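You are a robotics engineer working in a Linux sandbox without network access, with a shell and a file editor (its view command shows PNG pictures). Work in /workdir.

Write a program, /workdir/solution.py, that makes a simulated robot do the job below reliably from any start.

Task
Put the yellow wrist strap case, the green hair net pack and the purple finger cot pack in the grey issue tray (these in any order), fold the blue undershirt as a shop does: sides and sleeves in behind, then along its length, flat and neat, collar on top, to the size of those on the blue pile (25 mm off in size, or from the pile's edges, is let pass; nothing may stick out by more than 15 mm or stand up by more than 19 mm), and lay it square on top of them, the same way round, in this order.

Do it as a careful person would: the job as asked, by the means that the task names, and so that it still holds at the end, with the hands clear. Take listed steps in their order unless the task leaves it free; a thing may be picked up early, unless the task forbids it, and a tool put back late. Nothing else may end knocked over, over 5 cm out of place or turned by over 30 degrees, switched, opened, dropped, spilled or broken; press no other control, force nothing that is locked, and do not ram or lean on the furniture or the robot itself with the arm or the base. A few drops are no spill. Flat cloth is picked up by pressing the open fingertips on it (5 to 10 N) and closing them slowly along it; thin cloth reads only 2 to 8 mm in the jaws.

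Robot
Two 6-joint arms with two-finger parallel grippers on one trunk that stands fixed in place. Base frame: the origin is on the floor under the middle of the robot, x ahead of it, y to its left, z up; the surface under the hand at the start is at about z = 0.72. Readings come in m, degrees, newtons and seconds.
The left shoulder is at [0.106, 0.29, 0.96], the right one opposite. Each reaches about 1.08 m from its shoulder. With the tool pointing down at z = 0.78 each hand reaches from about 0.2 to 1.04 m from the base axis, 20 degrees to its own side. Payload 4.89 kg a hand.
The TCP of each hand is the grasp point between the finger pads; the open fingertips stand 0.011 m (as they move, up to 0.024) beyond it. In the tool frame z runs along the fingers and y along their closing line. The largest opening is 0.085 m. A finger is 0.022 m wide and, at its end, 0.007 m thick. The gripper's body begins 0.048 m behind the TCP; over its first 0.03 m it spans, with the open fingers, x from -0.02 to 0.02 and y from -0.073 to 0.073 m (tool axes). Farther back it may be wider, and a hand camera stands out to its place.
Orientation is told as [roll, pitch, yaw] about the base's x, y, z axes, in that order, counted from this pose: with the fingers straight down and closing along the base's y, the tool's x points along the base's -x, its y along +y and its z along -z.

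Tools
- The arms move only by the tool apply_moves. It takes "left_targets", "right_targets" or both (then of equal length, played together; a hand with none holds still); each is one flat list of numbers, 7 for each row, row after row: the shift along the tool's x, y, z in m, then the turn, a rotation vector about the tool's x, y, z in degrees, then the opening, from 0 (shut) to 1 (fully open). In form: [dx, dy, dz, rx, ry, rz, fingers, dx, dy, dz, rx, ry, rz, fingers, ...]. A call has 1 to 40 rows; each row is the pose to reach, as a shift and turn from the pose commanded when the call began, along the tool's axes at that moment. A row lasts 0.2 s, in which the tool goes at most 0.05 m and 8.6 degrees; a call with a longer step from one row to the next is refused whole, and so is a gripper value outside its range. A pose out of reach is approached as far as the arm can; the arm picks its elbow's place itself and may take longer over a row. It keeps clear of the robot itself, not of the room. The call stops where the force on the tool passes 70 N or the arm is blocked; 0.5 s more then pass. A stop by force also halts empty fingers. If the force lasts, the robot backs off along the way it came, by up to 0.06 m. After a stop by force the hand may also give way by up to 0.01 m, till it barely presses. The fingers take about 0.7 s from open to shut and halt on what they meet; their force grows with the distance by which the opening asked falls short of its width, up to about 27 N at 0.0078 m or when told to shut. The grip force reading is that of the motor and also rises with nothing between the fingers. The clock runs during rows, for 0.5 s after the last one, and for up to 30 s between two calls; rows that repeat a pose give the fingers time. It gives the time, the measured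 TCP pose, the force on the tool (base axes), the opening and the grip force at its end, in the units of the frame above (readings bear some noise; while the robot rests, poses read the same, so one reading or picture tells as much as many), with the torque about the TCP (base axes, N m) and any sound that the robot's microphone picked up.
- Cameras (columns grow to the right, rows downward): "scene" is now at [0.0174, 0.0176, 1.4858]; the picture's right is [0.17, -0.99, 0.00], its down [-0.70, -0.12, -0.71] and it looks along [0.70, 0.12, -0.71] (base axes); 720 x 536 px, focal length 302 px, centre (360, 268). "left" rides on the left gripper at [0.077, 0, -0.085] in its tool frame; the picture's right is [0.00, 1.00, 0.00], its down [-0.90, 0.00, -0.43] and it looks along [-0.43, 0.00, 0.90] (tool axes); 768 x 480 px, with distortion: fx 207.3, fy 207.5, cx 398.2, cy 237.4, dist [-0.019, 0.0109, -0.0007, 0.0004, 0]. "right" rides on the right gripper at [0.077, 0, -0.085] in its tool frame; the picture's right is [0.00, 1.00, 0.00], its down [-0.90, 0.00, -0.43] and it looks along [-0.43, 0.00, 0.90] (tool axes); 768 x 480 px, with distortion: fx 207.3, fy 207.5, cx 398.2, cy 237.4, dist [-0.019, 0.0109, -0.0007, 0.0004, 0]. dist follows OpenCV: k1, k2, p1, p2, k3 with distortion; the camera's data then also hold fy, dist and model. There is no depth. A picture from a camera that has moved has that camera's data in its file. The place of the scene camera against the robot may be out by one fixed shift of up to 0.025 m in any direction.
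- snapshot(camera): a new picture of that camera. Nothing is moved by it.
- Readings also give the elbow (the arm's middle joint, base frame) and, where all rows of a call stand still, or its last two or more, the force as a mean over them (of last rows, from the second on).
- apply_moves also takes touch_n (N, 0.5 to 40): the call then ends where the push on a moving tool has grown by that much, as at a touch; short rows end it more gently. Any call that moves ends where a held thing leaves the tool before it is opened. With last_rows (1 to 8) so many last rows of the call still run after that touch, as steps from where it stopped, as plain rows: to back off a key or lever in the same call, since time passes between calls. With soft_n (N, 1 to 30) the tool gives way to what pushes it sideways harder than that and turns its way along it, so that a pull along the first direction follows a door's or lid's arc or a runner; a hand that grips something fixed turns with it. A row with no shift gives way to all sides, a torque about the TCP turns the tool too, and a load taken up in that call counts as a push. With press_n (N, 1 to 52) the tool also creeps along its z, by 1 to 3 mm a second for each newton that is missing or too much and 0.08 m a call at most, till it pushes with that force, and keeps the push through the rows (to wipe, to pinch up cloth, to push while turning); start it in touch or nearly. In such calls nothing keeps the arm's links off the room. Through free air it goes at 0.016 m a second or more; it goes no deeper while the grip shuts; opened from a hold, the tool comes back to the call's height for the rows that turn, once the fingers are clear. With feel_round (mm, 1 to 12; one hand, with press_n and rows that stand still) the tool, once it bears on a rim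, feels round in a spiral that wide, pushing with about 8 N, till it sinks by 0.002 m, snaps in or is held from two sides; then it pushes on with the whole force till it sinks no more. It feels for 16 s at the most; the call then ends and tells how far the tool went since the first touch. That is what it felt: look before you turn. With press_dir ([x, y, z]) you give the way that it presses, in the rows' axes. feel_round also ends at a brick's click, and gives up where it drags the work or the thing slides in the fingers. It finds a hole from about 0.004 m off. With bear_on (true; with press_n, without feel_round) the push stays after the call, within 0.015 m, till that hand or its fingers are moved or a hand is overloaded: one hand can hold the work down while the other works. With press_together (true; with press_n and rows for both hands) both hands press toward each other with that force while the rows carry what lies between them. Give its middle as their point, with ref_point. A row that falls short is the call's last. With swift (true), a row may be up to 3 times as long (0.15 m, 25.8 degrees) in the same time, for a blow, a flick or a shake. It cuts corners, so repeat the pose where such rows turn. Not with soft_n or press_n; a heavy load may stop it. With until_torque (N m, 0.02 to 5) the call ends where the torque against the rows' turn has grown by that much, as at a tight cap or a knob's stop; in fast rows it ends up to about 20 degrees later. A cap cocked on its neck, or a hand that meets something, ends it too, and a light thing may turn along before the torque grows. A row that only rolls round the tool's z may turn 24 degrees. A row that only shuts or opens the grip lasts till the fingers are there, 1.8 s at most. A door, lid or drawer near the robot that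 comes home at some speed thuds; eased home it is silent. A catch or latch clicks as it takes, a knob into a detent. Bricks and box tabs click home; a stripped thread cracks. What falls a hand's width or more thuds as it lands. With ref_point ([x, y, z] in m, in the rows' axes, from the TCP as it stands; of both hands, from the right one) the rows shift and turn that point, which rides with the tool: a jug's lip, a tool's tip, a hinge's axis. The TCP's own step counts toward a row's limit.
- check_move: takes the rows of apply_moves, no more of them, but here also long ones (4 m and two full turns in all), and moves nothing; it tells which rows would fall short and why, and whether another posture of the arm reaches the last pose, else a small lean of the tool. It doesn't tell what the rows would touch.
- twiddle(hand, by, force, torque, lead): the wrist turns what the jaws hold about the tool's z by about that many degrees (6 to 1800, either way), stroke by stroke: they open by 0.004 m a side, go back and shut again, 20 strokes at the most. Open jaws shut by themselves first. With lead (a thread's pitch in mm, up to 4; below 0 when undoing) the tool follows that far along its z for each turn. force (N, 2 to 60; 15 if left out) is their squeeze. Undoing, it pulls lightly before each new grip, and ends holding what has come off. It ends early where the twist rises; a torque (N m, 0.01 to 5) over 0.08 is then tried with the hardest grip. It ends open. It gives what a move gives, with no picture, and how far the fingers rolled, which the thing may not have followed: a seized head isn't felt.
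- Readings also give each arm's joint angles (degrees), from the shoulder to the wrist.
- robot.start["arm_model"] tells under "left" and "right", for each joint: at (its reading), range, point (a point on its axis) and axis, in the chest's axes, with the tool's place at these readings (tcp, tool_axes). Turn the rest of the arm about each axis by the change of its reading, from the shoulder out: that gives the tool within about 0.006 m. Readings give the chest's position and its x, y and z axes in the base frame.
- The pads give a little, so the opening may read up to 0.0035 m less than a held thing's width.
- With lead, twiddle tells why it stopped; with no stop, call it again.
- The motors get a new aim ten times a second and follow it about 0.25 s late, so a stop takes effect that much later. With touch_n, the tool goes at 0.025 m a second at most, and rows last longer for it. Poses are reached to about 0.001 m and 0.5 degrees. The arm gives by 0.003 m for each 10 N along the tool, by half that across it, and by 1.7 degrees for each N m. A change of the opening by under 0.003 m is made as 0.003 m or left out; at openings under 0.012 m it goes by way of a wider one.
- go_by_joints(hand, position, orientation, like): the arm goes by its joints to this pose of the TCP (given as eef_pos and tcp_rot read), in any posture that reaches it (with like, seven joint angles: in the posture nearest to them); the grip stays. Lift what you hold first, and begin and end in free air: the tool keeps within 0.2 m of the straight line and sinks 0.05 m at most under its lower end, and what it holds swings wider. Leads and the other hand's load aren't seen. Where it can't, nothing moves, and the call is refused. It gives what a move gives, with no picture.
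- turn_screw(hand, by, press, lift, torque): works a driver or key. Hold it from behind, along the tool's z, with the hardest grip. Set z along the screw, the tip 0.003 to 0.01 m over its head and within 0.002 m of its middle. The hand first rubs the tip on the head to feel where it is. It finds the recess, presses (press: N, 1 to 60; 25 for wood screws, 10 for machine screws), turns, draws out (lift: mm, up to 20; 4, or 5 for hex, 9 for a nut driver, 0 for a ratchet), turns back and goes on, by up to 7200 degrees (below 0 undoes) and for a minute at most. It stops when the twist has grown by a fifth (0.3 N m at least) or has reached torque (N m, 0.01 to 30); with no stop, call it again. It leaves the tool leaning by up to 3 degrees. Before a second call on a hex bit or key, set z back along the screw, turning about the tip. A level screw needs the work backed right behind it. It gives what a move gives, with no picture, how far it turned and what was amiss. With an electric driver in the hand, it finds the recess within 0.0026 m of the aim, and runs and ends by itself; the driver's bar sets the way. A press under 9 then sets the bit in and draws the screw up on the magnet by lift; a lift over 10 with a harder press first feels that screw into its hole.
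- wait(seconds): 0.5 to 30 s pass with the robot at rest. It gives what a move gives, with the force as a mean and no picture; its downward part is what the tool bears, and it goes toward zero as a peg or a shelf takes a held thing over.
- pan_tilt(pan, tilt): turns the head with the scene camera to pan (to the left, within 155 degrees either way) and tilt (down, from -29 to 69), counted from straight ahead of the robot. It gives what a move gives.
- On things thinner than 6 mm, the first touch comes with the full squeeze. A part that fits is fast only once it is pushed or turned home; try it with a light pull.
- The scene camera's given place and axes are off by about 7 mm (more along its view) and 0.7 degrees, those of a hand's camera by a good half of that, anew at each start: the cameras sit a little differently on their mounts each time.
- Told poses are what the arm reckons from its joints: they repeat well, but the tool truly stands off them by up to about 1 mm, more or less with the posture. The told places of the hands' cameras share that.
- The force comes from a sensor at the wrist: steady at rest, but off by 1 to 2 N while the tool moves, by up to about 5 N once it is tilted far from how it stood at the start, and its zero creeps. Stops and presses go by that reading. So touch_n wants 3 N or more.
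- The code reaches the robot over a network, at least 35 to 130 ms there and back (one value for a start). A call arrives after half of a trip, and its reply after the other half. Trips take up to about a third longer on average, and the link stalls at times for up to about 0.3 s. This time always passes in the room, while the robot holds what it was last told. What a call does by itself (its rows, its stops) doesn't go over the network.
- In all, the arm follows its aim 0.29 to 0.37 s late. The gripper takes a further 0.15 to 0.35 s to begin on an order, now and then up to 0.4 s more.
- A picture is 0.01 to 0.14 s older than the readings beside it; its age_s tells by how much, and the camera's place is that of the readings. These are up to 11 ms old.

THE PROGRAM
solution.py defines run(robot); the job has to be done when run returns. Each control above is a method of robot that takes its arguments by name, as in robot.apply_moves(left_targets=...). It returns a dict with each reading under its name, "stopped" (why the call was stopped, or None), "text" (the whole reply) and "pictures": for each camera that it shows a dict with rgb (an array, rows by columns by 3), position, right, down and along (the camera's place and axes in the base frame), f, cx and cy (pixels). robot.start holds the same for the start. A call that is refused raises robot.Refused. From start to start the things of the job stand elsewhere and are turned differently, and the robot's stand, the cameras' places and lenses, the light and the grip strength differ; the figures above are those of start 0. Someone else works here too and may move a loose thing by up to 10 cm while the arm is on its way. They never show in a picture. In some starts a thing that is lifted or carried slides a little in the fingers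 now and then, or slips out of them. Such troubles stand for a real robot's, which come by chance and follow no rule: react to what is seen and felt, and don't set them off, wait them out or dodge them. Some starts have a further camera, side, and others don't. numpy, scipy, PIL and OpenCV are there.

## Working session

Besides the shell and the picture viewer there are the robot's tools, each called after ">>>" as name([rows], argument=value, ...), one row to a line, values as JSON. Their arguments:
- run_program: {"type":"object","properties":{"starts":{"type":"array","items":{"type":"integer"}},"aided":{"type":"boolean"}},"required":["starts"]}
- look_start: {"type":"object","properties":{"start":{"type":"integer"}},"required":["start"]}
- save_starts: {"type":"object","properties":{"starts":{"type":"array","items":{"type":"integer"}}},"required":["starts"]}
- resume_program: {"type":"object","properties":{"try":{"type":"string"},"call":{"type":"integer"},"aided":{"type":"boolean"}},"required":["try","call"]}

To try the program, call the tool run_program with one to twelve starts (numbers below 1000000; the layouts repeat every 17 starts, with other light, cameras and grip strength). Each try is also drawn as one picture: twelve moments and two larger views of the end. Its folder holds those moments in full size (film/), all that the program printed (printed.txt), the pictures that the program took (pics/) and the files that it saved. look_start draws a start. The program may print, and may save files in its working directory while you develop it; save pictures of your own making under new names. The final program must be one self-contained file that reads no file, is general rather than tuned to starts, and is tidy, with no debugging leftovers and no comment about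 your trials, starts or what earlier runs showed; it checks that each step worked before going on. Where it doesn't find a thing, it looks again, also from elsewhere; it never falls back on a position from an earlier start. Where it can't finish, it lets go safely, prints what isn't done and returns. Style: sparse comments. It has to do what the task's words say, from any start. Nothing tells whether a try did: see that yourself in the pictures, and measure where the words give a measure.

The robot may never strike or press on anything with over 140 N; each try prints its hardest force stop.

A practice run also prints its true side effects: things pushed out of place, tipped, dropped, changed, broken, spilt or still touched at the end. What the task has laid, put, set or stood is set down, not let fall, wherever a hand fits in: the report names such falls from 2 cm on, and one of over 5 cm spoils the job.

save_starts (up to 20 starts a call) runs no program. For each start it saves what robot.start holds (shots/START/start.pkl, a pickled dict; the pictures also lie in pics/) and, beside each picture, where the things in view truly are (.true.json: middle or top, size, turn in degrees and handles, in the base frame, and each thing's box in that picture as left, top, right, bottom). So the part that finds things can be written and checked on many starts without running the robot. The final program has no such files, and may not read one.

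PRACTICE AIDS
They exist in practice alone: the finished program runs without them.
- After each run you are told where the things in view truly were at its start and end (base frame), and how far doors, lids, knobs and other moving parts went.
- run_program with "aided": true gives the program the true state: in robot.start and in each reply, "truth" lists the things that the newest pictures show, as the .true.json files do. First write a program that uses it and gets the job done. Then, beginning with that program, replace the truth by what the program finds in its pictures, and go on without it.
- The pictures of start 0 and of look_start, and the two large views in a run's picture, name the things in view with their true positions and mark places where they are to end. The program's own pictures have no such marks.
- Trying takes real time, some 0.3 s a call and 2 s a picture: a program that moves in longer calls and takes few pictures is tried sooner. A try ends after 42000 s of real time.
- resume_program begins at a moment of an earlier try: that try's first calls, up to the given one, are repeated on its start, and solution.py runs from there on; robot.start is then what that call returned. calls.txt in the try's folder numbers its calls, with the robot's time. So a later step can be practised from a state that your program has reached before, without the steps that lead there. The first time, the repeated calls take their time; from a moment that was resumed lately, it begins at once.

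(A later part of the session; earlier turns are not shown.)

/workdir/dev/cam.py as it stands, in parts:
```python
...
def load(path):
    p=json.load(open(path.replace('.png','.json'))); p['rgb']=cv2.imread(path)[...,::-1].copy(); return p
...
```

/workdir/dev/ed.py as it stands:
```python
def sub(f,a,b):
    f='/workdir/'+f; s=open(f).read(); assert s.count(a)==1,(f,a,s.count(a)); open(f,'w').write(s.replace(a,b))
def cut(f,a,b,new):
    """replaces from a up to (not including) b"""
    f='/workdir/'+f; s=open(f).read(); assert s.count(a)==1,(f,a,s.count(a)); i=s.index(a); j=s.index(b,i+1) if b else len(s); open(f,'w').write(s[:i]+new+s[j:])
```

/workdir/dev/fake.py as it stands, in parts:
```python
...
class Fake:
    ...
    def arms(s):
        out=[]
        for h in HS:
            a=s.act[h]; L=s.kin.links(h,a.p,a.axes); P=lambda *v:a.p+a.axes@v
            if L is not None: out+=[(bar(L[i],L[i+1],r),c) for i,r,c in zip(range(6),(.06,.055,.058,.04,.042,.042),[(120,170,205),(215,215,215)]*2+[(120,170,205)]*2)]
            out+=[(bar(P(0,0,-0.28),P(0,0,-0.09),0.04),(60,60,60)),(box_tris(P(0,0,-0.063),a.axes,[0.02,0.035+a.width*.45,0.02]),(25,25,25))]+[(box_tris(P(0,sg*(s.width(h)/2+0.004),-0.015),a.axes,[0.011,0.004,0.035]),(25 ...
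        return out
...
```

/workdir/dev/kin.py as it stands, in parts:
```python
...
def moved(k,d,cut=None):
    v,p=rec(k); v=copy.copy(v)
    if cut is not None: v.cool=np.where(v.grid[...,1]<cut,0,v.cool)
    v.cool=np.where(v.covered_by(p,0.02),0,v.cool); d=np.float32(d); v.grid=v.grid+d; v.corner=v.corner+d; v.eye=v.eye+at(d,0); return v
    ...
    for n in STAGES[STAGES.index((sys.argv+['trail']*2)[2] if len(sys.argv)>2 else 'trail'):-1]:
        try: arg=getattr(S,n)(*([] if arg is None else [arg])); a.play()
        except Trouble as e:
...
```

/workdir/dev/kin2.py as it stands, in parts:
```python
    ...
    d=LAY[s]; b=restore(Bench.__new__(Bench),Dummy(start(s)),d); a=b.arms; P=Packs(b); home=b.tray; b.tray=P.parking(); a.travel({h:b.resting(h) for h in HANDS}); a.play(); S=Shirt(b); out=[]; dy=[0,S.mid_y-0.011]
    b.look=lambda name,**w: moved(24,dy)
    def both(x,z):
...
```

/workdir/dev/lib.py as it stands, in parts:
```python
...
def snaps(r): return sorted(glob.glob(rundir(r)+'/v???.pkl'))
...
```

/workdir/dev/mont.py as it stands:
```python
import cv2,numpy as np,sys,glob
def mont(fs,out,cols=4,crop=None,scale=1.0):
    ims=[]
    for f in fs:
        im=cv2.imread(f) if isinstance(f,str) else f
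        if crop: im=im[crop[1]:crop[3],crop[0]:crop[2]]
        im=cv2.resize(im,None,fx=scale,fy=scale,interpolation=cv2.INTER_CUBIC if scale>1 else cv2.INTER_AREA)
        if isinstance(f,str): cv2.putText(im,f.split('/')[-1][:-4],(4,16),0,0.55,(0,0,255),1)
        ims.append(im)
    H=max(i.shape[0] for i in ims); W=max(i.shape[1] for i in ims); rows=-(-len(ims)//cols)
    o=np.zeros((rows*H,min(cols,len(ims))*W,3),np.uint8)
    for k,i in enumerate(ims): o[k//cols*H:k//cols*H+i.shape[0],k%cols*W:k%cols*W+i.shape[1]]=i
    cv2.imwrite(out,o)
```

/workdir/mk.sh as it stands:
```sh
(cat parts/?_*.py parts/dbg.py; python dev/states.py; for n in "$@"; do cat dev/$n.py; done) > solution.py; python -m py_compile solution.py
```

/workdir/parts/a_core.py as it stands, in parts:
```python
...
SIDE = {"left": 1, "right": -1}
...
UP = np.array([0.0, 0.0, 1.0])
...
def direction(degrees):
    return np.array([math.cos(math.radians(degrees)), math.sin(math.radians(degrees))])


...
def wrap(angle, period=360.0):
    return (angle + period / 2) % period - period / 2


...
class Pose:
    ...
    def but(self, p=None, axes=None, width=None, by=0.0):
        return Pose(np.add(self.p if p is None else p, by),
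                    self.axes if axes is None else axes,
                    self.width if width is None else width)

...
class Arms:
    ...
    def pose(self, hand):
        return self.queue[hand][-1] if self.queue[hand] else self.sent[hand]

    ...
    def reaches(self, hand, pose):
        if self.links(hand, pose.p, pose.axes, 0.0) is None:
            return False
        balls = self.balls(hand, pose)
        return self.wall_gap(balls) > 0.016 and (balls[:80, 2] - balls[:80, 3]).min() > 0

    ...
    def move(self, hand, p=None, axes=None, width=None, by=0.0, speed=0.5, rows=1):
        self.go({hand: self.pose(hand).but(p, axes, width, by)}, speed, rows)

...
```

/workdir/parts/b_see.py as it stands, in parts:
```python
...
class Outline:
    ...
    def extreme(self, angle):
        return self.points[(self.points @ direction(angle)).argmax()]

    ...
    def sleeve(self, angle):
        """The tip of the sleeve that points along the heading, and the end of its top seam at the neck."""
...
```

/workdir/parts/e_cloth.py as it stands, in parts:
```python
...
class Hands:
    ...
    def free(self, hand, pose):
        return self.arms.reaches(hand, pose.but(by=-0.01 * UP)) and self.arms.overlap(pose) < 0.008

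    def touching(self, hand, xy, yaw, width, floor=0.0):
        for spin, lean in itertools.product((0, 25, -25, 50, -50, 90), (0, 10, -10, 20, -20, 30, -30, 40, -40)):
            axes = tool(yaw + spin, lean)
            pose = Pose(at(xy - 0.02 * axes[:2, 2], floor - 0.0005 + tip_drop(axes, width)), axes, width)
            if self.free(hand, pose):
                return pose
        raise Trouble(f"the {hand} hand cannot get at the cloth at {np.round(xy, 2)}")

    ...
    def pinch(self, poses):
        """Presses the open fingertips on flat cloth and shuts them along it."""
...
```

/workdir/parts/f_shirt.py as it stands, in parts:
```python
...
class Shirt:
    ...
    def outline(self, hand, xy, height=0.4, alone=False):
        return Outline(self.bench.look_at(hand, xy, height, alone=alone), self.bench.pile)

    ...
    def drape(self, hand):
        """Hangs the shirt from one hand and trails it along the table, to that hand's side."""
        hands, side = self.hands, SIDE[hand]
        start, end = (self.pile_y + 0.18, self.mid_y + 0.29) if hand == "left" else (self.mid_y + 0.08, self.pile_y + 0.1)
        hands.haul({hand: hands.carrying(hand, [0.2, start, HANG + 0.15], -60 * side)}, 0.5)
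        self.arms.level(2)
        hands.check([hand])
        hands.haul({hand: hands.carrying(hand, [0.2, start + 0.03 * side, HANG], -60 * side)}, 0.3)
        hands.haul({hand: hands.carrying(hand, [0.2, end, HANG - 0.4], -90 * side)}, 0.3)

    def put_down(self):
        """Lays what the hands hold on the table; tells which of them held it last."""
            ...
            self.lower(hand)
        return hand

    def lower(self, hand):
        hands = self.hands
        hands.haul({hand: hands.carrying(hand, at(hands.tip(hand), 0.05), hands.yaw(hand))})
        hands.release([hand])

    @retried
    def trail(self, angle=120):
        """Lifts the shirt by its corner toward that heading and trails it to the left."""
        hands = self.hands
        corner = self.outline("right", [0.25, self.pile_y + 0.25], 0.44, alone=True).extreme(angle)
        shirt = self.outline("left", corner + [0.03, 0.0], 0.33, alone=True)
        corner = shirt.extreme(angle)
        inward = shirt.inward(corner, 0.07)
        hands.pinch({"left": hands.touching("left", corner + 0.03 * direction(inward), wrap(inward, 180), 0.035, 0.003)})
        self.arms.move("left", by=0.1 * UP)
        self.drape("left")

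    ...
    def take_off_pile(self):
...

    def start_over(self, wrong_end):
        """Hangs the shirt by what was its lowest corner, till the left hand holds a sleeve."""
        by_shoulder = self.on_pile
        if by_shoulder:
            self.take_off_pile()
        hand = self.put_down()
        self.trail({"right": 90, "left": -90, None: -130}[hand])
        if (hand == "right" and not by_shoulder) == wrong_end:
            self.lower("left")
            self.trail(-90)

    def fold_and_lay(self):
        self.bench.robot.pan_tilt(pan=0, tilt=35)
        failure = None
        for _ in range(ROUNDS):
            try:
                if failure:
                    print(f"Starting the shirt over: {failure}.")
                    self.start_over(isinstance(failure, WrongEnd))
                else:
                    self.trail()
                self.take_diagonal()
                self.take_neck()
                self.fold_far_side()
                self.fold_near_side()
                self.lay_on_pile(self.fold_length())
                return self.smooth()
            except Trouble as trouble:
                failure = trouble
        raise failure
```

```bash
cd /workdir/dev; python - <<'E'
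from ed import *
sub('parts/e_cloth.py','            if self.free(hand, pose):\n','            if self.free(hand, pose) and self.arms.reaches(hand, pose.but(by=0.085 * UP)):\n')
sub('parts/f_shirt.py','(self.mid_y + 0.08, self.pile_y + 0.1)','(min(self.mid_y + 0.08, 0.1), self.pile_y + 0.1)')
sub('dev/kin2.py','moved(24,dy)',"moved(28,dy)")
E
python kin2.py '[0,1,2,3,4,5,6,7,8,9,10,11,12,15,16]' & python kin.py; wait; python -c "
import pickle,numpy as np
L=pickle.load(open('layouts.pkl','rb'))
for s in range(17): print(s,np.round(L[s]['pile'][:3],2),round(L[s]['left_end'],3),np.round(L[s]['tray'][:3],2),np.round(L[s]['heap'],2))"
```

```text
0
   ('none', ['<lambda>', 'start_over', 'attempt', 'trail', 'touching'], 'the left hand cannot get at the cloth at [ 0.', '')
   ('left', ['<lambda>', 'start_over', 'attempt', 'trail', 'touching'], 'the left hand cannot get at the cloth at [ 0.', '')
   ('front', ['<lambda>', 'both', 'start_over', 'attempt', 'trail', 'pinch', '_spyplay', 'play'], 'a move is out of reach or brings the arms too', "('left',([0.214,0.395,0.213]),([0.,-0.,-1.]),True,0)('right',([0.033,-0.558,0.33]),([0.17,-0.04,-0.98]),True,-15)")
   ('far', ['<lambda>', 'both', 'start_over', 'attempt', 'trail', 'pinch', '_spyplay', 'play'], 'a move is out of reach or brings the arms too', "('left',([0.214,0.395,0.213]),([-0.,-0.,-1.]),True,0)('right',([0.033,-0.558,0.33]),([0.17,-0.04,-0.98]),True,-15)")
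   ('pile', ['pile', 'start_over', 'attempt', 'trail', 'pinch', '_spyplay', 'play'], 'a move is out of reach or brings the arms too', "('left',([0.214,0.395,0.213]),([0.,-0.,-1.]),True,0)('right',([0.033,-0.558,0.33]),([0.17,-0.04,-0.98]),True,-15)")
1
   ('none', ['<lambda>', 'start_over', 'attempt', 'trail', 'touching'], 'the left hand cannot get at the cloth at [ 0.', '')
   ('left', ['<lambda>', 'start_over', 'attempt', 'trail', 'touching'], 'the left hand cannot get at the cloth at [ 0.', '')
   ('pile', ['pile', 'start_over', 'attempt', 'trail', 'touching'], 'the left hand cannot get at the cloth at [ 0.', '')
2
   ('none', ['<lambda>', 'start_over', 'attempt', 'trail', 'touching'], 'the left hand cannot get at the cloth at [ 0.', '')
   ('left', ['<lambda>', 'start_over', 'attempt', 'trail', 'touching'], 'the left hand cannot get at the cloth at [ 0.', '')
   ('pile', ['pile', 'start_over', 'attempt', 'trail', 'touching'], 'the left hand cannot get at the cloth at [ 0.', '')
3
   ('none', ['<lambda>', 'start_over', 'attempt', 'trail', 'touching'], 'the left hand cannot get at the cloth at [ 0.', '')
   ('left', ['<lambda>', 'start_over', 'attempt', 'trail', 'touching'], 'the left hand cannot get at the cloth at [ 0.', '')
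   ('pile', ['pile', 'start_over', 'attempt', 'trail', 'touching'], 'the left hand cannot get at the cloth at [ 0.', '')
4
   ('none', ['<lambda>', 'start_over', 'attempt', 'trail', 'touching'], 'the left hand cannot get at the cloth at [ 0.', '')
   ('left', ['<lambda>', 'start_over', 'attempt', 'trail', 'touching'], 'the left hand cannot get at the cloth at [ 0.', '')
   ('pile', ['pile', 'start_over', 'attempt', 'trail', 'touching'], 'the left hand cannot get at the cloth at [ 0.', '')
5
6
   ('none', ['<lambda>', 'start_over', 'attempt', 'trail', 'touching'], 'the left hand cannot get at the cloth at [ 0.', '')
   ('left', ['<lambda>', 'start_over', 'attempt', 'trail', 'touching'], 'the left hand cannot get at the cloth at [ 0.', '')
   ('pile', ['pile', 'start_over', 'attempt', 'trail', 'touching'], 'the left hand cannot get at the cloth at [ 0.', '')
7
   ('none', ['<lambda>', 'start_over', 'attempt', 'trail', 'touching'], 'the left hand cannot get at the cloth at [ 0.', '')
   ('left', ['<lambda>', 'start_over', 'attempt', 'trail', 'touching'], 'the left hand cannot get at the cloth at [ 0.', '')
   ('front', ['<lambda>', 'both', 'start_over', 'attempt', 'trail', 'pinch', '_spyplay', 'play'], 'a move is out of reach or brings the arms too', "('left',([0.269,0.403,0.204]),([0.23,0.02,-0.97]),True,48)('right',([0.082,-0.57,0.33]),([0.17,-0.05,-0.98]),True,-15)")
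   ('far', ['<lambda>', 'both', 'start_over', 'attempt', 'trail', 'pinch', '_spyplay', 'play'], 'a move is out of reach or brings the arms too', "('left',([0.269,0.403,0.204]),([0.23,0.02,-0.97]),True,48)('right',([0.082,-0.57,0.33]),([0.17,-0.05,-0.98]),True,-15)")
   ('pile', ['pile', 'start_over', 'attempt', 'trail', 'pinch', '_spyplay', 'play'], 'a move is out of reach or brings the arms too', "('left',([0.269,0.403,0.204]),([0.23,0.02,-0.97]),True,48)('right',([0.082,-0.57,0.33]),([0.17,-0.05,-0.98]),True,-15)")
8
   ('none', ['<lambda>', 'start_over', 'attempt', 'trail', 'touching'], 'the left hand cannot get at the cloth at [ 0.', '')
   ('left', ['<lambda>', 'start_over', 'attempt', 'trail', 'touching'], 'the left hand cannot get at the cloth at [ 0.', '')
   ('pile', ['pile', 'start_over', 'attempt', 'trail', 'touching'], 'the left hand cannot get at the cloth at [ 0.', '')
9
   ('none', ['<lambda>', 'start_over', 'attempt', 'trail', 'touching'], 'the left hand cannot get at the cloth at [ 0.', '')
   ('left', ['<lambda>', 'start_over', 'attempt', 'trail', 'touching'], 'the left hand cannot get at the cloth at [ 0.', '')
   ('front', ['<lambda>', 'both', 'start_over', 'attempt', 'trail', 'pinch', '_spyplay', 'play'], 'a move is out of reach or brings the arms too', "('left',([0.216,0.426,0.214]),([0.28,0.09,-0.95]),True,50)('right',([0.078,-0.569,0.33]),([0.17,-0.05,-0.98]),True,-15)")
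   ('far', ['<lambda>', 'both', 'start_over', 'attempt', 'trail', 'pinch', '_spyplay', 'play'], 'a move is out of reach or brings the arms too', "('left',([0.216,0.426,0.214]),([0.28,0.09,-0.95]),True,50)('right',([0.078,-0.569,0.33]),([0.17,-0.05,-0.98]),True,-15)")
   ('pile', ['pile', 'start_over', 'attempt', 'trail', 'pinch', '_spyplay', 'play'], 'a move is out of reach or brings the arms too', "('left',([0.216,0.426,0.214]),([0.28,0.09,-0.95]),True,50)('right',([0.078,-0.569,0.33]),([0.17,-0.05,-0.98]),True,-15)")
10
   ('none', ['<lambda>', 'start_over', 'attempt', 'trail', 'touching'], 'the left hand cannot get at the cloth at [ 0.', '')
   ('left', ['<lambda>', 'start_over', 'attempt', 'trail', 'touching'], 'the left hand cannot get at the cloth at [ 0.', '')
   ('pile', ['pile', 'start_over', 'attempt', 'trail', 'touching'], 'the left hand cannot get at the cloth at [ 0.', '')
11
   ('none', ['<lambda>', 'start_over', 'attempt', 'trail', 'touching'], 'the left hand cannot get at the cloth at [ 0.', '')
   ('left', ['<lambda>', 'start_over', 'attempt', 'trail', 'touching'], 'the left hand cannot get at the cloth at [ 0.', '')
   ('pile', ['pile', 'start_over', 'attempt', 'trail', 'touching'], 'the left hand cannot get at the cloth at [ 0.', '')
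12
   ('none', ['<lambda>', 'start_over', 'attempt', 'trail', 'touching'], 'the left hand cannot get at the cloth at [ 0.', '')
   ('left', ['<lambda>', 'start_over', 'attempt', 'trail', 'touching'], 'the left hand cannot get at the cloth at [ 0.', '')
   ('pile', ['pile', 'start_over', 'attempt', 'trail', 'touching'], 'the left hand cannot get at the cloth at [ 0.', '')
15
16
0 mid 0.08 t 122.0 cpu 3
1 mid 0.04 t 121.2 cpu 2
2 mid 0.18 t 123.2 cpu 2
3 mid -0.02 t 120.8 cpu 2
4 mid 0.05 t 120.6 cpu 2
5 mid 0.18 t 123.0 cpu 2
6 mid 0.14 t 121.4 cpu 2
7 mid 0.08 t 121.0 cpu 2
8 mid 0.14 t 121.8 cpu 2
9 mid 0.13 t 121.6 cpu 2
10 mid 0.01 t 121.2 cpu 2
11 mid 0.15 t 121.4 cpu 2
12 mid 0.02 t 121.2 cpu 2
13 mid -0.01 t 3.2 cpu 1 ('trail', ['attempt', 'trail:76', 'drape'], 'the hands do not reach far enough to handle t', '') ('take_diagonal', ['attempt', 'take_diagonal:87', 'scooping'], 'the right hand cannot get at the corner at [ ', '') ('take_neck', ['attempt', 'take_neck:110', 'comb'], 'the hands do not reach far enough to handle t', '') ('fold_far_side', ['attempt', 'fold_far_side:134', 'comb'], 'the hands do not reach far enough to handle t', '') ('fold_near_side', ['attempt', 'fold_near_side:150', 'scooping'], 'the right hand cannot get at the corner at [ ', '') ('fold_length', ['attempt', 'fold_length:177', 'take_edge'], 'the left hand cannot get at the corner at [ 0', '')
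14 mid -0.01 t 2.6 cpu 2 ('trail', ['attempt', 'trail:76', 'drape'], 'the hands do not reach far enough to handle t', '') ('take_diagonal', ['attempt', 'take_diagonal:90', 'comb'], 'the hands do not reach far enough to handle t', '') ('take_neck', ['attempt', 'take_neck:106', 'carry'], 'the hands do not reach far enough to handle t', '') ('fold_far_side', ['attempt', 'fold_far_side:134', 'comb'], 'the hands do not reach far enough to handle t', '') ('fold_near_side', ['attempt', 'fold_near_side:156', 'carry'], 'the hands do not reach far enough to handle t', '') ('fold_length', ['attempt', 'fold_length:177', 'take_edge'], 'the left hand cannot get at the corner at [ 0', '')
15 mid 0.19 t 122.2 cpu 2
16 mid 0.23 t 123.6 cpu 2
0 [  0.32  -0.51 -19.43] 0.575 [ 0.49  0.24 19.5 ] [ 0.19 -0.09]
1 [ 0.36 -0.51 -1.68] 0.575 [  0.45   0.36 -11.  ] [ 0.29 -0.05]
2 [  0.28  -0.4  -13.33] 0.625 [0.37 0.46 2.5 ] [ 0.25 -0.08]
3 [ 0.31 -0.56  0.37] 0.575 [  0.49   0.28 -34.5 ] [ 0.22 -0.17]
4 [ 0.3  -0.5  -2.93] 0.625 [  0.43   0.4  -33.  ] [ 0.23 -0.03]
5 [ 0.29 -0.38 -5.45] 0.625 [0.44 0.27 5.  ] [0.19 0.01]
6 [ 0.37 -0.41  2.17] 0.625 [ 0.45  0.41 27.  ] [ 0.26 -0.01]
7 [ 0.23 -0.46  0.49] 0.575 [ 0.37  0.27 -1.  ] [ 0.22 -0.15]
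8 [  0.33  -0.45 -18.14] 0.625 [ 0.44  0.36 27.  ] [ 0.32 -0.07]
9 [  0.3   -0.46 -17.07] 0.575 [ 0.39  0.33 27.5 ] [ 0.26 -0.12]
10 [ 0.27 -0.56  6.77] 0.625 [ 0.44  0.41 35.  ] [0.28 0.02]
11 [ 0.28 -0.44 16.83] 0.625 [0.49 0.35 9.  ] [0.27 0.01]
12 [ 0.29 -0.57 17.53] 0.575 [ 0.38  0.33 -3.5 ] [ 0.2  -0.14]
13 [ 0.31 -0.57 -4.93] 0.575 [ 0.42  0.27 35.  ] [ 0.26 -0.05]
14 [ 0.29 -0.57  4.97] 0.625 [0.38 0.33 1.  ] [ 0.25 -0.07]
15 [ 0.25 -0.39 11.98] 0.675 [ 0.42  0.38 32.  ] [ 0.3  -0.01]
16 [  0.35  -0.36 -16.3 ] 0.675 [0.38 0.36 2.  ] [0.29 0.07]
```

```bash
cd /workdir/dev; python - <<'E'
from ed import *
sub('parts/e_cloth.py','(0, 25, -25, 50, -50, 90)','(0, 25, -25, 50, -50, 90, -90)')
sub('dev/kin2.py','moved(28,dy)',"moved(28,np.add(dy,[0,-0.15*(sys._getframe(3).f_locals.get('angle')==90)]))")
E
python kin2.py '[0,1,2,3,4,5,6,7]' & python kin2.py '[8,9,10,11,12,15,16]'; wait; cd ..; sh mk.sh m0 m1
```

```text
8
   ('none', ['<lambda>', 'start_over', 'attempt', 'trail', 'touching'], 'the left hand cannot get at the cloth at [ 0.', '')
   ('left', ['<lambda>', 'start_over', 'attempt', 'trail', 'touching'], 'the left hand cannot get at the cloth at [ 0.', '')
   ('pile', ['pile', 'start_over', 'attempt', 'trail', 'touching'], 'the left hand cannot get at the cloth at [ 0.', '')
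9
   ('none', ['<lambda>', 'start_over', 'attempt', 'trail', 'touching'], 'the left hand cannot get at the cloth at [ 0.', '')
   ('left', ['<lambda>', 'start_over', 'attempt', 'trail', 'touching'], 'the left hand cannot get at the cloth at [ 0.', '')
   ('pile', ['pile', 'start_over', 'attempt', 'trail', 'touching'], 'the left hand cannot get at the cloth at [ 0.', '')
10
   ('none', ['<lambda>', 'start_over', 'attempt', 'trail', 'touching'], 'the left hand cannot get at the cloth at [ 0.', '')
   ('left', ['<lambda>', 'start_over', 'attempt', 'trail', 'touching'], 'the left hand cannot get at the cloth at [ 0.', '')
   ('pile', ['pile', 'start_over', 'attempt', 'trail', 'touching'], 'the left hand cannot get at the cloth at [ 0.', '')
11
   ('none', ['<lambda>', 'start_over', 'attempt', 'trail', 'touching'], 'the left hand cannot get at the cloth at [ 0.', '')
   ('left', ['<lambda>', 'start_over', 'attempt', 'trail', 'touching'], 'the left hand cannot get at the cloth at [ 0.', '')
   ('pile', ['pile', 'start_over', 'attempt', 'trail', 'touching'], 'the left hand cannot get at the cloth at [ 0.', '')
12
   ('none', ['<lambda>', 'start_over', 'attempt', 'trail', 'touching'], 'the left hand cannot get at the cloth at [ 0.', '')
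   ('left', ['<lambda>', 'start_over', 'attempt', 'trail', 'touching'], 'the left hand cannot get at the cloth at [ 0.', '')
   ('pile', ['pile', 'start_over', 'attempt', 'trail', 'touching'], 'the left hand cannot get at the cloth at [ 0.', '')
15
16
0
   ('none', ['<lambda>', 'start_over', 'attempt', 'trail', 'touching'], 'the left hand cannot get at the cloth at [ 0.', '')
   ('left', ['<lambda>', 'start_over', 'attempt', 'trail', 'touching'], 'the left hand cannot get at the cloth at [ 0.', '')
   ('pile', ['pile', 'start_over', 'attempt', 'trail', 'touching'], 'the left hand cannot get at the cloth at [ 0.', '')
1
   ('none', ['<lambda>', 'start_over', 'attempt', 'trail', 'touching'], 'the left hand cannot get at the cloth at [ 0.', '')
   ('left', ['<lambda>', 'start_over', 'attempt', 'trail', 'touching'], 'the left hand cannot get at the cloth at [ 0.', '')
   ('pile', ['pile', 'start_over', 'attempt', 'trail', 'touching'], 'the left hand cannot get at the cloth at [ 0.', '')
2
   ('none', ['<lambda>', 'start_over', 'attempt', 'trail', 'touching'], 'the left hand cannot get at the cloth at [ 0.', '')
   ('left', ['<lambda>', 'start_over', 'attempt', 'trail', 'touching'], 'the left hand cannot get at the cloth at [ 0.', '')
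   ('pile', ['pile', 'start_over', 'attempt', 'trail', 'touching'], 'the left hand cannot get at the cloth at [ 0.', '')
3
   ('none', ['<lambda>', 'start_over', 'attempt', 'trail', 'touching'], 'the left hand cannot get at the cloth at [ 0.', '')
   ('left', ['<lambda>', 'start_over', 'attempt', 'trail', 'touching'], 'the left hand cannot get at the cloth at [ 0.', '')
   ('pile', ['pile', 'start_over', 'attempt', 'trail', 'touching'], 'the left hand cannot get at the cloth at [ 0.', '')
4
   ('none', ['<lambda>', 'start_over', 'attempt', 'trail', 'touching'], 'the left hand cannot get at the cloth at [ 0.', '')
   ('left', ['<lambda>', 'start_over', 'attempt', 'trail', 'touching'], 'the left hand cannot get at the cloth at [ 0.', '')
   ('pile', ['pile', 'start_over', 'attempt', 'trail', 'touching'], 'the left hand cannot get at the cloth at [ 0.', '')
5
6
   ('none', ['<lambda>', 'start_over', 'attempt', 'trail', 'touching'], 'the left hand cannot get at the cloth at [ 0.', '')
   ('left', ['<lambda>', 'start_over', 'attempt', 'trail', 'touching'], 'the left hand cannot get at the cloth at [ 0.', '')
   ('pile', ['pile', 'start_over', 'attempt', 'trail', 'touching'], 'the left hand cannot get at the cloth at [ 0.', '')
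7
   ('none', ['<lambda>', 'start_over', 'attempt', 'trail', 'touching'], 'the left hand cannot get at the cloth at [ 0.', '')
   ('left', ['<lambda>', 'start_over', 'attempt', 'trail', 'touching'], 'the left hand cannot get at the cloth at [ 0.', '')
   ('pile', ['pile', 'start_over', 'attempt', 'trail', 'touching'], 'the left hand cannot get at the cloth at [ 0.', '')
```

```bash
cd /workdir/dev; python - <<'E'
from ed import *
F='parts/f_shirt.py'
cut(F,'    def trail(','    @retried\n    def take_diagonal','''    def trail(self, hand, angle):
        """Picks the shirt up by its corner toward that heading and drapes it."""
        hands = self.hands
        corner = self.outline("right", [0.25, self.pile_y + 0.25], 0.44, alone=True).extreme(angle)
        shirt = self.outline(hand, corner + [0.03, 0.0], 0.33, alone=True)
        corner = shirt.extreme(angle)
        inward = shirt.inward(corner, 0.07)
        hands.pinch({hand: hands.touching(hand, corner + 0.03 * direction(inward), wrap(inward, 180), 0.035, 0.003)})
        self.arms.move(hand, by=0.085 * UP)
        self.drape(hand)

''')
cut(F,'    def start_over(','    def fold_and_lay','''    def start_over(self, wrong_end):
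        """Hangs the shirt by what was its lowest corner, till the left hand holds a sleeve."""
        if self.on_pile:
            self.take_off_pile()
            wrong_end = True
        hand = self.put_down()
        if not hand:
            hand = "right"
            self.trail(hand, -130)
            self.lower(hand)
        self.trail("left", -90 * SIDE[hand])
        if (hand == "right") == wrong_end:
            self.lower("left")
            self.trail("left", -90)

''')
sub(F,'self.trail()','self.trail("left", 120)')
sub('dev/kin.py',"getattr(S,n)(*([] if arg is None else [arg]))","getattr(S,n)(*(['left',120] if n=='trail' else [] if arg is None else [arg]))")
E
python kin.py '[0,2,3,5]'; cd ..; sh mk.sh m0 m1
```

```text
0 mid 0.08 t 122.0 cpu 3
2 mid 0.18 t 123.0 cpu 2
3 mid -0.02 t 120.8 cpu 2
5 mid 0.18 t 123.0 cpu 2
```

>>> run_program(starts=[34,36,37,39], aided=true)

```text
start 34: the program ran to its end; ended at 311 s after 175 calls; force stops 0; side effects: none; picture: runs/049_start34/film.png
truly, at the start (base frame, m): yellow wrist strap case middle [0.855, 0.353, 0.733], turned -100.0 degrees; tray top [1.048, 0.251, 0.724], turned -70.0 degrees; green hair net pack middle [0.752, 0.376, 0.735], turned -115.0 degrees; purple finger cot pack middle [0.655, 0.399, 0.735], turned -97.0 degrees; blue undershirt middle [0.743, -0.088, 0.759], its own corners (two of the hem, then the upper outer ends) [[0.633, -0.015, 0.722], [0.703, -0.058, 0.722], [0.714, -0.151, 0.721], [0.696, 0.049, 0.721]], the middle of its top edge [0.858, -0.127, 0.722], 14% lying open
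truly, at the end (base frame, m): yellow wrist strap case middle [1.009, 0.248, 0.737], turned -161.0 degrees; tray top [1.051, 0.258, 0.724], turned -70.0 degrees; green hair net pack middle [1.085, 0.295, 0.739], turned -160.0 degrees; purple finger cot pack middle [1.104, 0.239, 0.739], turned -163.0 degrees; blue undershirt middle [0.862, -0.486, 0.789], its own corners (two of the hem, then the upper outer ends) [[1.034, -0.508, 0.782], [1.005, -0.617, 0.801], [0.818, -0.515, 0.784], [0.837, -0.499, 0.805]], the middle of its top edge [1.007, -0.521, 0.786], 27% lying open; folded blue undershirt middle [0.916, -0.535, 0.769], turned -105.0 degrees; folded blue undershirt middle [0.903, -0.506, 0.749], turned -107.0 degrees; folded blue undershirt middle [0.898, -0.495, 0.729], turned -109.0 degrees
wall 21:54:53

start 36: the program ran to its end; ended at 379 s after 199 calls; force stops 0; side effects: us cots broken; picture: runs/049_start36/film.png
truly, at the start (base frame, m): yellow wrist strap case middle [0.819, 0.256, 0.733], turned -126.0 degrees; tray top [0.928, 0.452, 0.724], turned -87.0 degrees; green hair net pack middle [0.721, 0.367, 0.735], turned -79.0 degrees; purple finger cot pack middle [0.646, 0.31, 0.735], turned -74.0 degrees; blue undershirt middle [0.804, -0.087, 0.759], its own corners (two of the hem, then the upper outer ends) [[0.696, -0.01, 0.722], [0.765, -0.056, 0.722], [0.772, -0.149, 0.721], [0.761, 0.052, 0.721]], the middle of its top edge [0.917, -0.13, 0.722], 14% lying open
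truly, at the end (base frame, m): yellow wrist strap case middle [0.887, 0.459, 0.737], turned -177.0 degrees; tray top [0.932, 0.456, 0.724], turned -88.0 degrees; green hair net pack middle [0.978, 0.483, 0.739], turned 2.0 degrees; purple finger cot pack middle [0.981, 0.424, 0.739], turned 1.0 degrees; blue undershirt middle [0.743, -0.004, 0.753], its own corners (two of the hem, then the upper outer ends) [[0.8, 0.129, 0.726], [0.759, 0.108, 0.758], [0.78, -0.111, 0.778], [0.838, -0.009, 0.721]], the middle of its top edge [0.853, 0.015, 0.735], 17% lying open; folded blue undershirt middle [0.839, -0.403, 0.769], turned -102.0 degrees; folded blue undershirt middle [0.854, -0.411, 0.749], turned -101.0 degrees; folded blue undershirt middle [0.848, -0.402, 0.729], turned -103.0 degrees
wall 21:54:54
Starting the shirt over: hem and shoulders do not come up together.
Not done: the undershirt folded and laid on the pile (no sleeve lies spread out).

start 37: the program ran to its end; ended at 474 s after 254 calls; force stops 0; side effects: none; picture: runs/049_start37/film.png
truly, at the start (base frame, m): yellow wrist strap case middle [0.798, 0.237, 0.733], turned -63.0 degrees; tray top [0.996, 0.285, 0.724], turned -124.0 degrees; green hair net pack middle [0.646, 0.394, 0.735], turned -94.0 degrees; purple finger cot pack middle [0.603, 0.244, 0.735], turned -105.0 degrees; blue undershirt middle [0.73, -0.16, 0.759], its own corners (two of the hem, then the upper outer ends) [[0.608, -0.109, 0.722], [0.685, -0.138, 0.722], [0.713, -0.227, 0.721], [0.658, -0.034, 0.721]], the middle of its top edge [0.85, -0.176, 0.722], 14% lying open
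truly, at the end (base frame, m): yellow wrist strap case middle [0.962, 0.317, 0.737], turned -33.0 degrees; tray top [0.997, 0.289, 0.724], turned -123.0 degrees; green hair net pack middle [1.046, 0.284, 0.739], turned 146.0 degrees; purple finger cot pack middle [1.019, 0.229, 0.739], turned -34.0 degrees; blue undershirt middle [0.697, -0.023, 0.731], its own corners (two of the hem, then the upper outer ends) [[0.684, -0.365, 0.732], [0.518, -0.282, 0.739], [0.826, 0.066, 0.736], [0.625, 0.017, 0.731]], the middle of its top edge [0.783, 0.308, 0.724], 39% lying open; folded blue undershirt middle [0.863, -0.551, 0.769], turned -88.0 degrees; folded blue undershirt middle [0.879, -0.547, 0.749], turned -87.0 degrees; folded blue undershirt middle [0.873, -0.545, 0.729], turned -90.0 degrees
wall 21:54:54
Starting the shirt over: the folded shirt does not match the pile's edges.
Not done: the undershirt folded and laid on the pile (the right hand cannot get at the corner at [ 0.25 -0.35]).

start 39: the program ran to its end; ended at 309 s after 166 calls; force stops 0; side effects: none; picture: runs/049_start39/film.png
truly, at the start (base frame, m): yellow wrist strap case middle [0.743, 0.415, 0.733], turned -63.0 degrees; tray top [0.896, 0.268, 0.724], turned -85.0 degrees; green hair net pack middle [0.649, 0.282, 0.735], turned -124.0 degrees; purple finger cot pack middle [0.504, 0.321, 0.735], turned -98.0 degrees; blue undershirt middle [0.655, 0.014, 0.759], its own corners (two of the hem, then the upper outer ends) [[0.535, 0.071, 0.722], [0.611, 0.038, 0.722], [0.635, -0.052, 0.721], [0.588, 0.143, 0.721]], the middle of its top edge [0.774, -0.007, 0.722], 14% lying open; folded blue undershirt middle [0.754, -0.398, 0.769], turned -96.0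 degrees; folded blue undershirt middle [0.771, -0.405, 0.749], turned -95.0 degrees; folded blue undershirt middle [0.765, -0.402, 0.729], turned -98.0 degrees
truly, at the end (base frame, m): yellow wrist strap case middle [0.852, 0.277, 0.737], turned 5.0 degrees; tray top [0.894, 0.274, 0.724], turned -86.0 degrees; green hair net pack middle [0.935, 0.307, 0.739], turned -175.0 degrees; purple finger cot pack middle [0.94, 0.245, 0.739], turned -179.0 degrees; blue undershirt middle [0.728, -0.399, 0.791], its own corners (two of the hem, then the upper outer ends) [[0.851, -0.384, 0.787], [0.878, -0.473, 0.797], [0.737, -0.37, 0.784], [0.747, -0.444, 0.804]], the middle of its top edge [0.881, -0.408, 0.783], 26% lying open; folded blue undershirt middle [0.754, -0.398, 0.769], turned -96.0 degrees; folded blue undershirt middle [0.771, -0.405, 0.749], turned -95.0 degrees; folded blue undershirt middle [0.765, -0.402, 0.729], turned -98.0 degrees
wall 21:54:53
```

```bash
cd /workdir/dev; python fin.py 049_34,049_37,049_39 last; sed -n '1,/STATE/p' ../runs/049_start36/log.txt | cut -c1-150 | grep -v "snap" | sed 's/\[[0-9]*s t=/t/' | tail -52
```

```text
049_34 52 out near,right / far,left [[-7.0, 7.0], [-3.0, 7.0]] 1.4s
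049_34 55 out near,right / far,left [[-6.0, 7.0], [-2.0, 7.0]] 1.3s
049_37 56 out near,right / far,left [[-7.0, 10.0], [-16.0, 16.0]] 1.3s
049_37 62 out near,right / far,left [[-6.0, 9.0], [-14.0, 20.0]] 1.4s
049_39 46 out near,right / far,left [[-7.0, 4.0], [-20.0, -2.0]] 1.3s
049_39 52 out near,right / far,left [[-0.0, 6.0], [-13.0, -1.0]] 1.4s
#12 t24.1] 3 |l [0.09,0.313,0.059] F[-0.5,0.2,-0.7] w0.0588 
#13 t25.9] 1 touch_n=6 |l [0.09,0.314,0.031] F[0.3,-0.4,-0.5] w0.0588 
#14 t28.3] 2 |l [0.09,0.314,0.031] F[0.6,-0.4,-0.2] w0.0309 
#15 t29.9] 13 |l [0.141,0.33,0.077] F[0.0,0.4,0.1] w0.0248 STOP  row 5 (left hand): the held thing left the tool; the comman
#16 t31.8] 4 |l [0.141,0.33,0.137] F[0.5,-0.7,-0.9] w0.0376 
#17 t33.5] 5 |l [0.203,0.352,0.39] F[-0.4,-0.7,-0.6] w0.0853 |r [0.21,-0.097,0.37] F[1.0,0.3,-0.5] w0.0853 
#18 t35.0] 3 |l [0.303,0.438,0.246] F[0.2,0.6,0.6] w0.0848 |r [0.211,-0.097,0.37] F[0.2,0.9,-0.7] w0.0853 
#19 t37.1] 6 |l [0.087,0.33,0.114] F[0.2,-0.5,-1.6] w0.0853 |r [0.21,-0.097,0.37] F[0.2,0.7,-1.5] w0.0853 
#20 t38.5] 3 |l [0.09,0.313,0.059] F[0.3,-0.3,-1.0] w0.0561 
#21 t40.3] 1 touch_n=6 |l [0.091,0.313,0.031] F[-0.5,-0.3,-0.5] w0.0561 
#22 t42.4] 2 |l [0.091,0.313,0.031] F[-0.8,-0.3,-0.6] w0.0292 
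#23 t46.0] 13 |l [0.419,0.422,0.076] F[0.0,0.1,-1.2] w0.0292 
slide [-0.0001 -0.    ]
#24 t48.6] 2 touch_n=3 |l [0.42,0.422,0.039] F[-0.3,-1.0,-0.3] w0.0292 
#25 t50.7] 5 |l [0.419,0.422,0.094] F[-0.7,0.7,-1.0] w0.0363 
#26 t52.5] 5 |l [0.203,0.353,0.389] F[-0.4,-0.3,0.1] w0.0848 |r [0.21,-0.097,0.37] F[-0.1,1.5,-0.9] w0.0853 
#27 t54.1] 3 |l [0.303,0.438,0.246] F[-0.2,0.1,-0.6] w0.0848 |r [0.211,-0.097,0.37] F[1.1,-0.1,-0.3] w0.0853 
#28 t55.4] 2 |l [0.302,0.438,0.247] F[0.3,0.2,0.1] w0.0848 |r [0.21,-0.097,0.37] F[1.2,-0.2,-0.5] w0.0853 
#29 t57.5] 3 |l [0.307,0.384,0.066] F[0.4,-0.2,-0.3] w0.0283 |r [0.211,-0.097,0.37] F[-0.3,0.8,-1.1] w0.0853 
#30 t59.3] 1 touch_n=5 |l [0.307,0.384,0.036] F[-0.4,0.3,-0.5] w0.0283 
#31 t60.8] 1 |l [0.308,0.384,0.036] F[-2.0,-0.7,2.4] w0.0027 
#32 t63.5] 8 |l [0.369,0.31,0.097] F[-0.3,-0.5,-1.0] w0.0279 
#33 t64.8] 3 |l [0.412,0.383,0.23] F[0.5,-0.3,-0.5] w0.0853 |r [0.211,-0.097,0.37] F[-0.2,-0.1,-1.2] w0.0853 
#34 t66.4] 4 |l [0.202,0.353,0.39] F[-0.2,-0.3,-0.9] w0.0853 |r [0.211,-0.097,0.37] F[-0.3,-0.1,-0.2] w0.0853 
#35 t68.1] 4 |l [0.406,0.389,0.229] F[-1.1,-0.2,-0.2] w0.0853 |r [0.21,-0.097,0.37] F[-0.1,0.0,-0.9] w0.0853 
#36 t70.1] 5 |l [0.162,0.387,0.114] F[-0.2,-0.2,-0.6] w0.0853 |r [0.211,-0.097,0.37] F[-0.8,0.8,-1.1] w0.0853 
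#37 t71.5] 3 |l [0.166,0.37,0.058] F[-0.3,0.5,-0.7] w0.068 
#38 t73.3] 1 touch_n=6 |l [0.165,0.369,0.03] F[0.7,-0.3,-1.2] w0.068 
#39 t75.6] 2 |l [0.165,0.37,0.031] F[-0.1,0.0,-0.7] w0.0407 
#40 t79.2] 14 |l [0.466,0.418,0.076] F[0.5,0.3,-0.7] w0.0407 
slide [-0.0014 -0.0001]
#41 t81.8] 2 touch_n=3 |l [0.468,0.419,0.039] F[0.0,0.4,-0.4] w0.0407 
#42 t83.9] 5 |l [0.468,0.419,0.094] F[-0.1,0.5,-0.5] w0.0481 
#43 t85.8] 5 |l [0.203,0.353,0.389] F[-0.8,-0.7,-0.8] w0.0853 |r [0.211,-0.097,0.37] F[0.1,-0.4,-1.7] w0.0853 
#44 t87.7] 4 |l [0.407,0.388,0.229] F[0.1,0.1,0.0] w0.0853 |r [0.211,-0.097,0.37] F[0.4,-0.2,-1.1] w0.0853 
#45 t89.5] 4 |l [0.263,0.257,0.116] F[0.1,0.5,-0.5] w0.0853 |r [0.21,-0.097,0.37] F[-0.4,-0.5,-1.5] w0.0853 
#46 t90.9] 3 |l [0.262,0.254,0.059] F[0.0,0.2,-0.4] w0.0703 
#47 t92.7] 1 touch_n=6 |l [0.262,0.254,0.031] F[-0.5,-0.4,-0.4] w0.0703 
#48 t94.4] 2 |l [0.262,0.254,0.031] F[-0.2,-0.3,-0.5] w0.0481 
#49 t96.9] 9 |l [0.377,0.389,0.077] F[0.6,0.2,-1.0] w0.0481 
slide [-0.0017 -0.0002]
#50 t99.4] 2 touch_n=3 |l [0.379,0.388,0.04] F[0.2,-1.0,-1.6] w0.0481 
#51 t101.5] 5 |l [0.379,0.388,0.094] F[-0.4,-0.1,-1.3] w0.0548 
#52 t103.1] 4 |l [0.203,0.352,0.389] F[0.6,-0.4,-0.7] w0.0853 |r [0.21,-0.097,0.37] F[0.4,0.3,-1.7] w0.0853 
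#53 t105.1] 4 |l [0.407,0.389,0.229] F[-0.4,0.0,-0.8] w0.0853 |r [0.211,-0.097,0.37] F[0.3,-0.2,-1.2] w0.0853 
#54 t106.7] 3 |l [0.365,0.317,0.068] F[0.2,0.9,0.7] w0.0288 |r [0.21,-0.097,0.37] F[-0.4,0.2,-0.6] w0.0853 
#55 t108.5] 1 touch_n=5 |l [0.365,0.317,0.037] F[0.2,1.9,0.6] w0.0288 
#56 t110.1] 1 |l [0.365,0.317,0.037] F[-0.1,1.3,1.6] w0.0032 
#57 t113.8] 13 |l [0.542,0.408,0.098] F[0.7,0.9,0.4] w0.0279 
#58 t115.2] 3 |l [0.469,0.448,0.264] F[0.1,0.8,-0.1] w0.0853 |r [0.211,-0.097,0.37] F[0.0,0.4,-1.1] w0.0853 
#59 t117.9] 5 |l [0.055,0.376,0.33] F[-0.3,-0.3,-1.0] w0.0853 |r [0.048,-0.517,0.33] F[0.5,0.5,-0.3] w0.0853 
STATE {'origin': [0.5545, 0.0, 0.72], 'frame': [[1.0, 0.0, 0.0], [0.0, 1.0, 0.0], [0.0, 0.0, 1.0]], 'left_end': 0.6225, 'tray': [0.6065796598708609, 0
```

View /workdir/v/a.png

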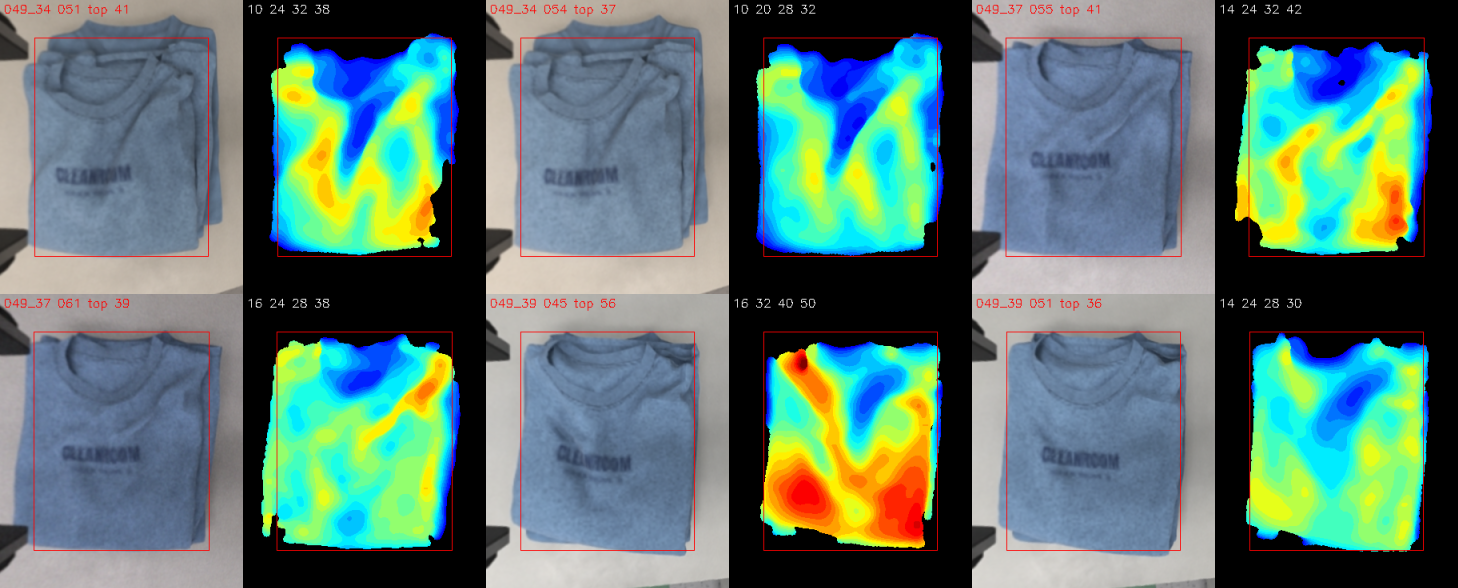

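```bash
cd /workdir/dev; ls ../runs/049_start36 | grep -v "^v0"; grep -h "held thing" -B1 ../runs/0*/log.txt | cut -c1-130; python - <<'E'
from lib import *
for f in snaps('049_36')[8:36]:
    d=pickle.load(open(f,'rb')); r=d['reading']
    t=[t for t in d['truth'] if 'purple' in t['name']]
    print(f[-7:-4],r['time_s'],r['left_gripper_width'],r['left_finger_force'],t and {k:v for k,v in t[0].items() if k in('middle','size','turn','state')})
E
grep -il "broken" ../runs/*/*.txt ../runs/*/*.json 2>/dev/null | head
```

```text
calls.txt
film
film.png
log.txt
pics
printed.txt
solution.py
#2 [36s t=153.5] 1 |l [0.201,0.29,0.026] F[0.3,-0.2,6.7] w0.004 |r [0.2,-0.256,0.027] F[0.9,0.1,3.2] w0.0388 
#3 [46s t=154.6] 7 |l [0.2,0.279,0.155] F[0.7,-0.5,-1.1] w0.004 |r [0.201,-0.276,0.155] F[-0.1,-0.2,-0.5] w0.0 STOP  row 3 (right 
--
#12 [32s t=26.4] 2 |l [0.216,0.425,0.032] F[1.3,0.1,1.0] w0.048 
#13 [34s t=28.1] 10 |l [0.279,0.413,0.078] F[0.8,-0.1,1.5] w0.0406 STOP  row 5 (left hand): the held thing left the tool; the comm
FAIL run:1208 run:1235 chain:1228 stow:721 carry:808 _spyplay:1214 play:276 call:1194 RuntimeError: stopped in row 5 (left hand): 
--
#12 [30s t=24.7] 2 |l [0.215,0.425,0.031] F[0.1,-0.2,1.1] w0.048 
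#13 [33s t=27.1] 10 |l [0.365,0.395,0.077] F[-0.5,-0.8,-0.3] w0.0413 STOP  row 8 (left hand): the held thing left the tool; the co
--
#14 [58s t=28.6] 2 |l [0.302,0.338,0.03] F[-0.7,0.9,1.2] w0.048 
#15 [62s t=30.9] 11 |l [0.379,0.28,0.075] F[-0.2,1.7,0.4] w0.0372 STOP  row 8 (left hand): the held thing left the tool; the comma
--
#14 [31s t=28.3] 2 |l [0.09,0.314,0.031] F[0.6,-0.4,-0.2] w0.0309 
#15 [32s t=29.9] 13 |l [0.141,0.33,0.077] F[0.0,0.4,0.1] w0.0248 STOP  row 5 (left hand): the held thing left the tool; the comman
009 15.1 0.0853 0.1 {'size': [0.076, 0.034, 0.03]}
010 15.1 0.0853 0.1 {'size': [0.076, 0.034, 0.03]}
011 17.0 0.0853 0.2 {'size': [0.076, 0.034, 0.03]}
012 19.1 0.0853 0.0 {'size': [0.076, 0.034, 0.03]}
013 20.6 0.0853 0.0 {'size': [0.076, 0.034, 0.03]}
014 22.7 0.0853 0.1 {'size': [0.076, 0.034, 0.03]}
015 33.5 0.0853 0.0 {'size': [0.076, 0.034, 0.03]}
016 35.0 0.0848 0.1 {'size': [0.076, 0.034, 0.03]}
017 37.1 0.0853 0.1 {'size': [0.076, 0.034, 0.03]}
018 46.0 0.0292 20.1 {'size': [0.076, 0.034, 0.03]}
019 46.0 0.0292 20.1 {'size': [0.076, 0.034, 0.03]}
020 52.5 0.0848 0.1 {'size': [0.076, 0.034, 0.03]}
021 54.1 0.0848 0.1 {'size': [0.076, 0.034, 0.03]}
022 55.4 0.0848 0.0 {'size': [0.076, 0.034, 0.03]}
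023 64.8 0.0853 0.0 {'size': [0.076, 0.034, 0.03]}
024 66.4 0.0853 0.0 {'size': [0.076, 0.034, 0.03]}
025 68.1 0.0853 0.2 {'size': [0.076, 0.034, 0.03]}
026 70.1 0.0853 0.1 {'size': [0.076, 0.034, 0.03]}
027 79.2 0.0407 22.7 {'size': [0.076, 0.034, 0.03]}
028 79.2 0.0407 22.7 {'size': [0.076, 0.034, 0.03]}
029 85.8 0.0853 0.0 {'size': [0.076, 0.034, 0.03]}
030 87.7 0.0853 0.0 {'size': [0.076, 0.034, 0.03]}
031 89.5 0.0853 0.0 {'size': [0.076, 0.034, 0.03]}
032 96.9 0.0481 31.1 {'size': [0.076, 0.034, 0.03]}
033 96.9 0.0481 31.1 {'size': [0.076, 0.034, 0.03]}
034 103.1 0.0853 0.1 {'size': [0.076, 0.034, 0.03]}
035 105.1 0.0853 0.2 {'size': [0.076, 0.034, 0.03]}
036 115.2 0.0853 0.1 {'size': [0.076, 0.034, 0.03]}
```

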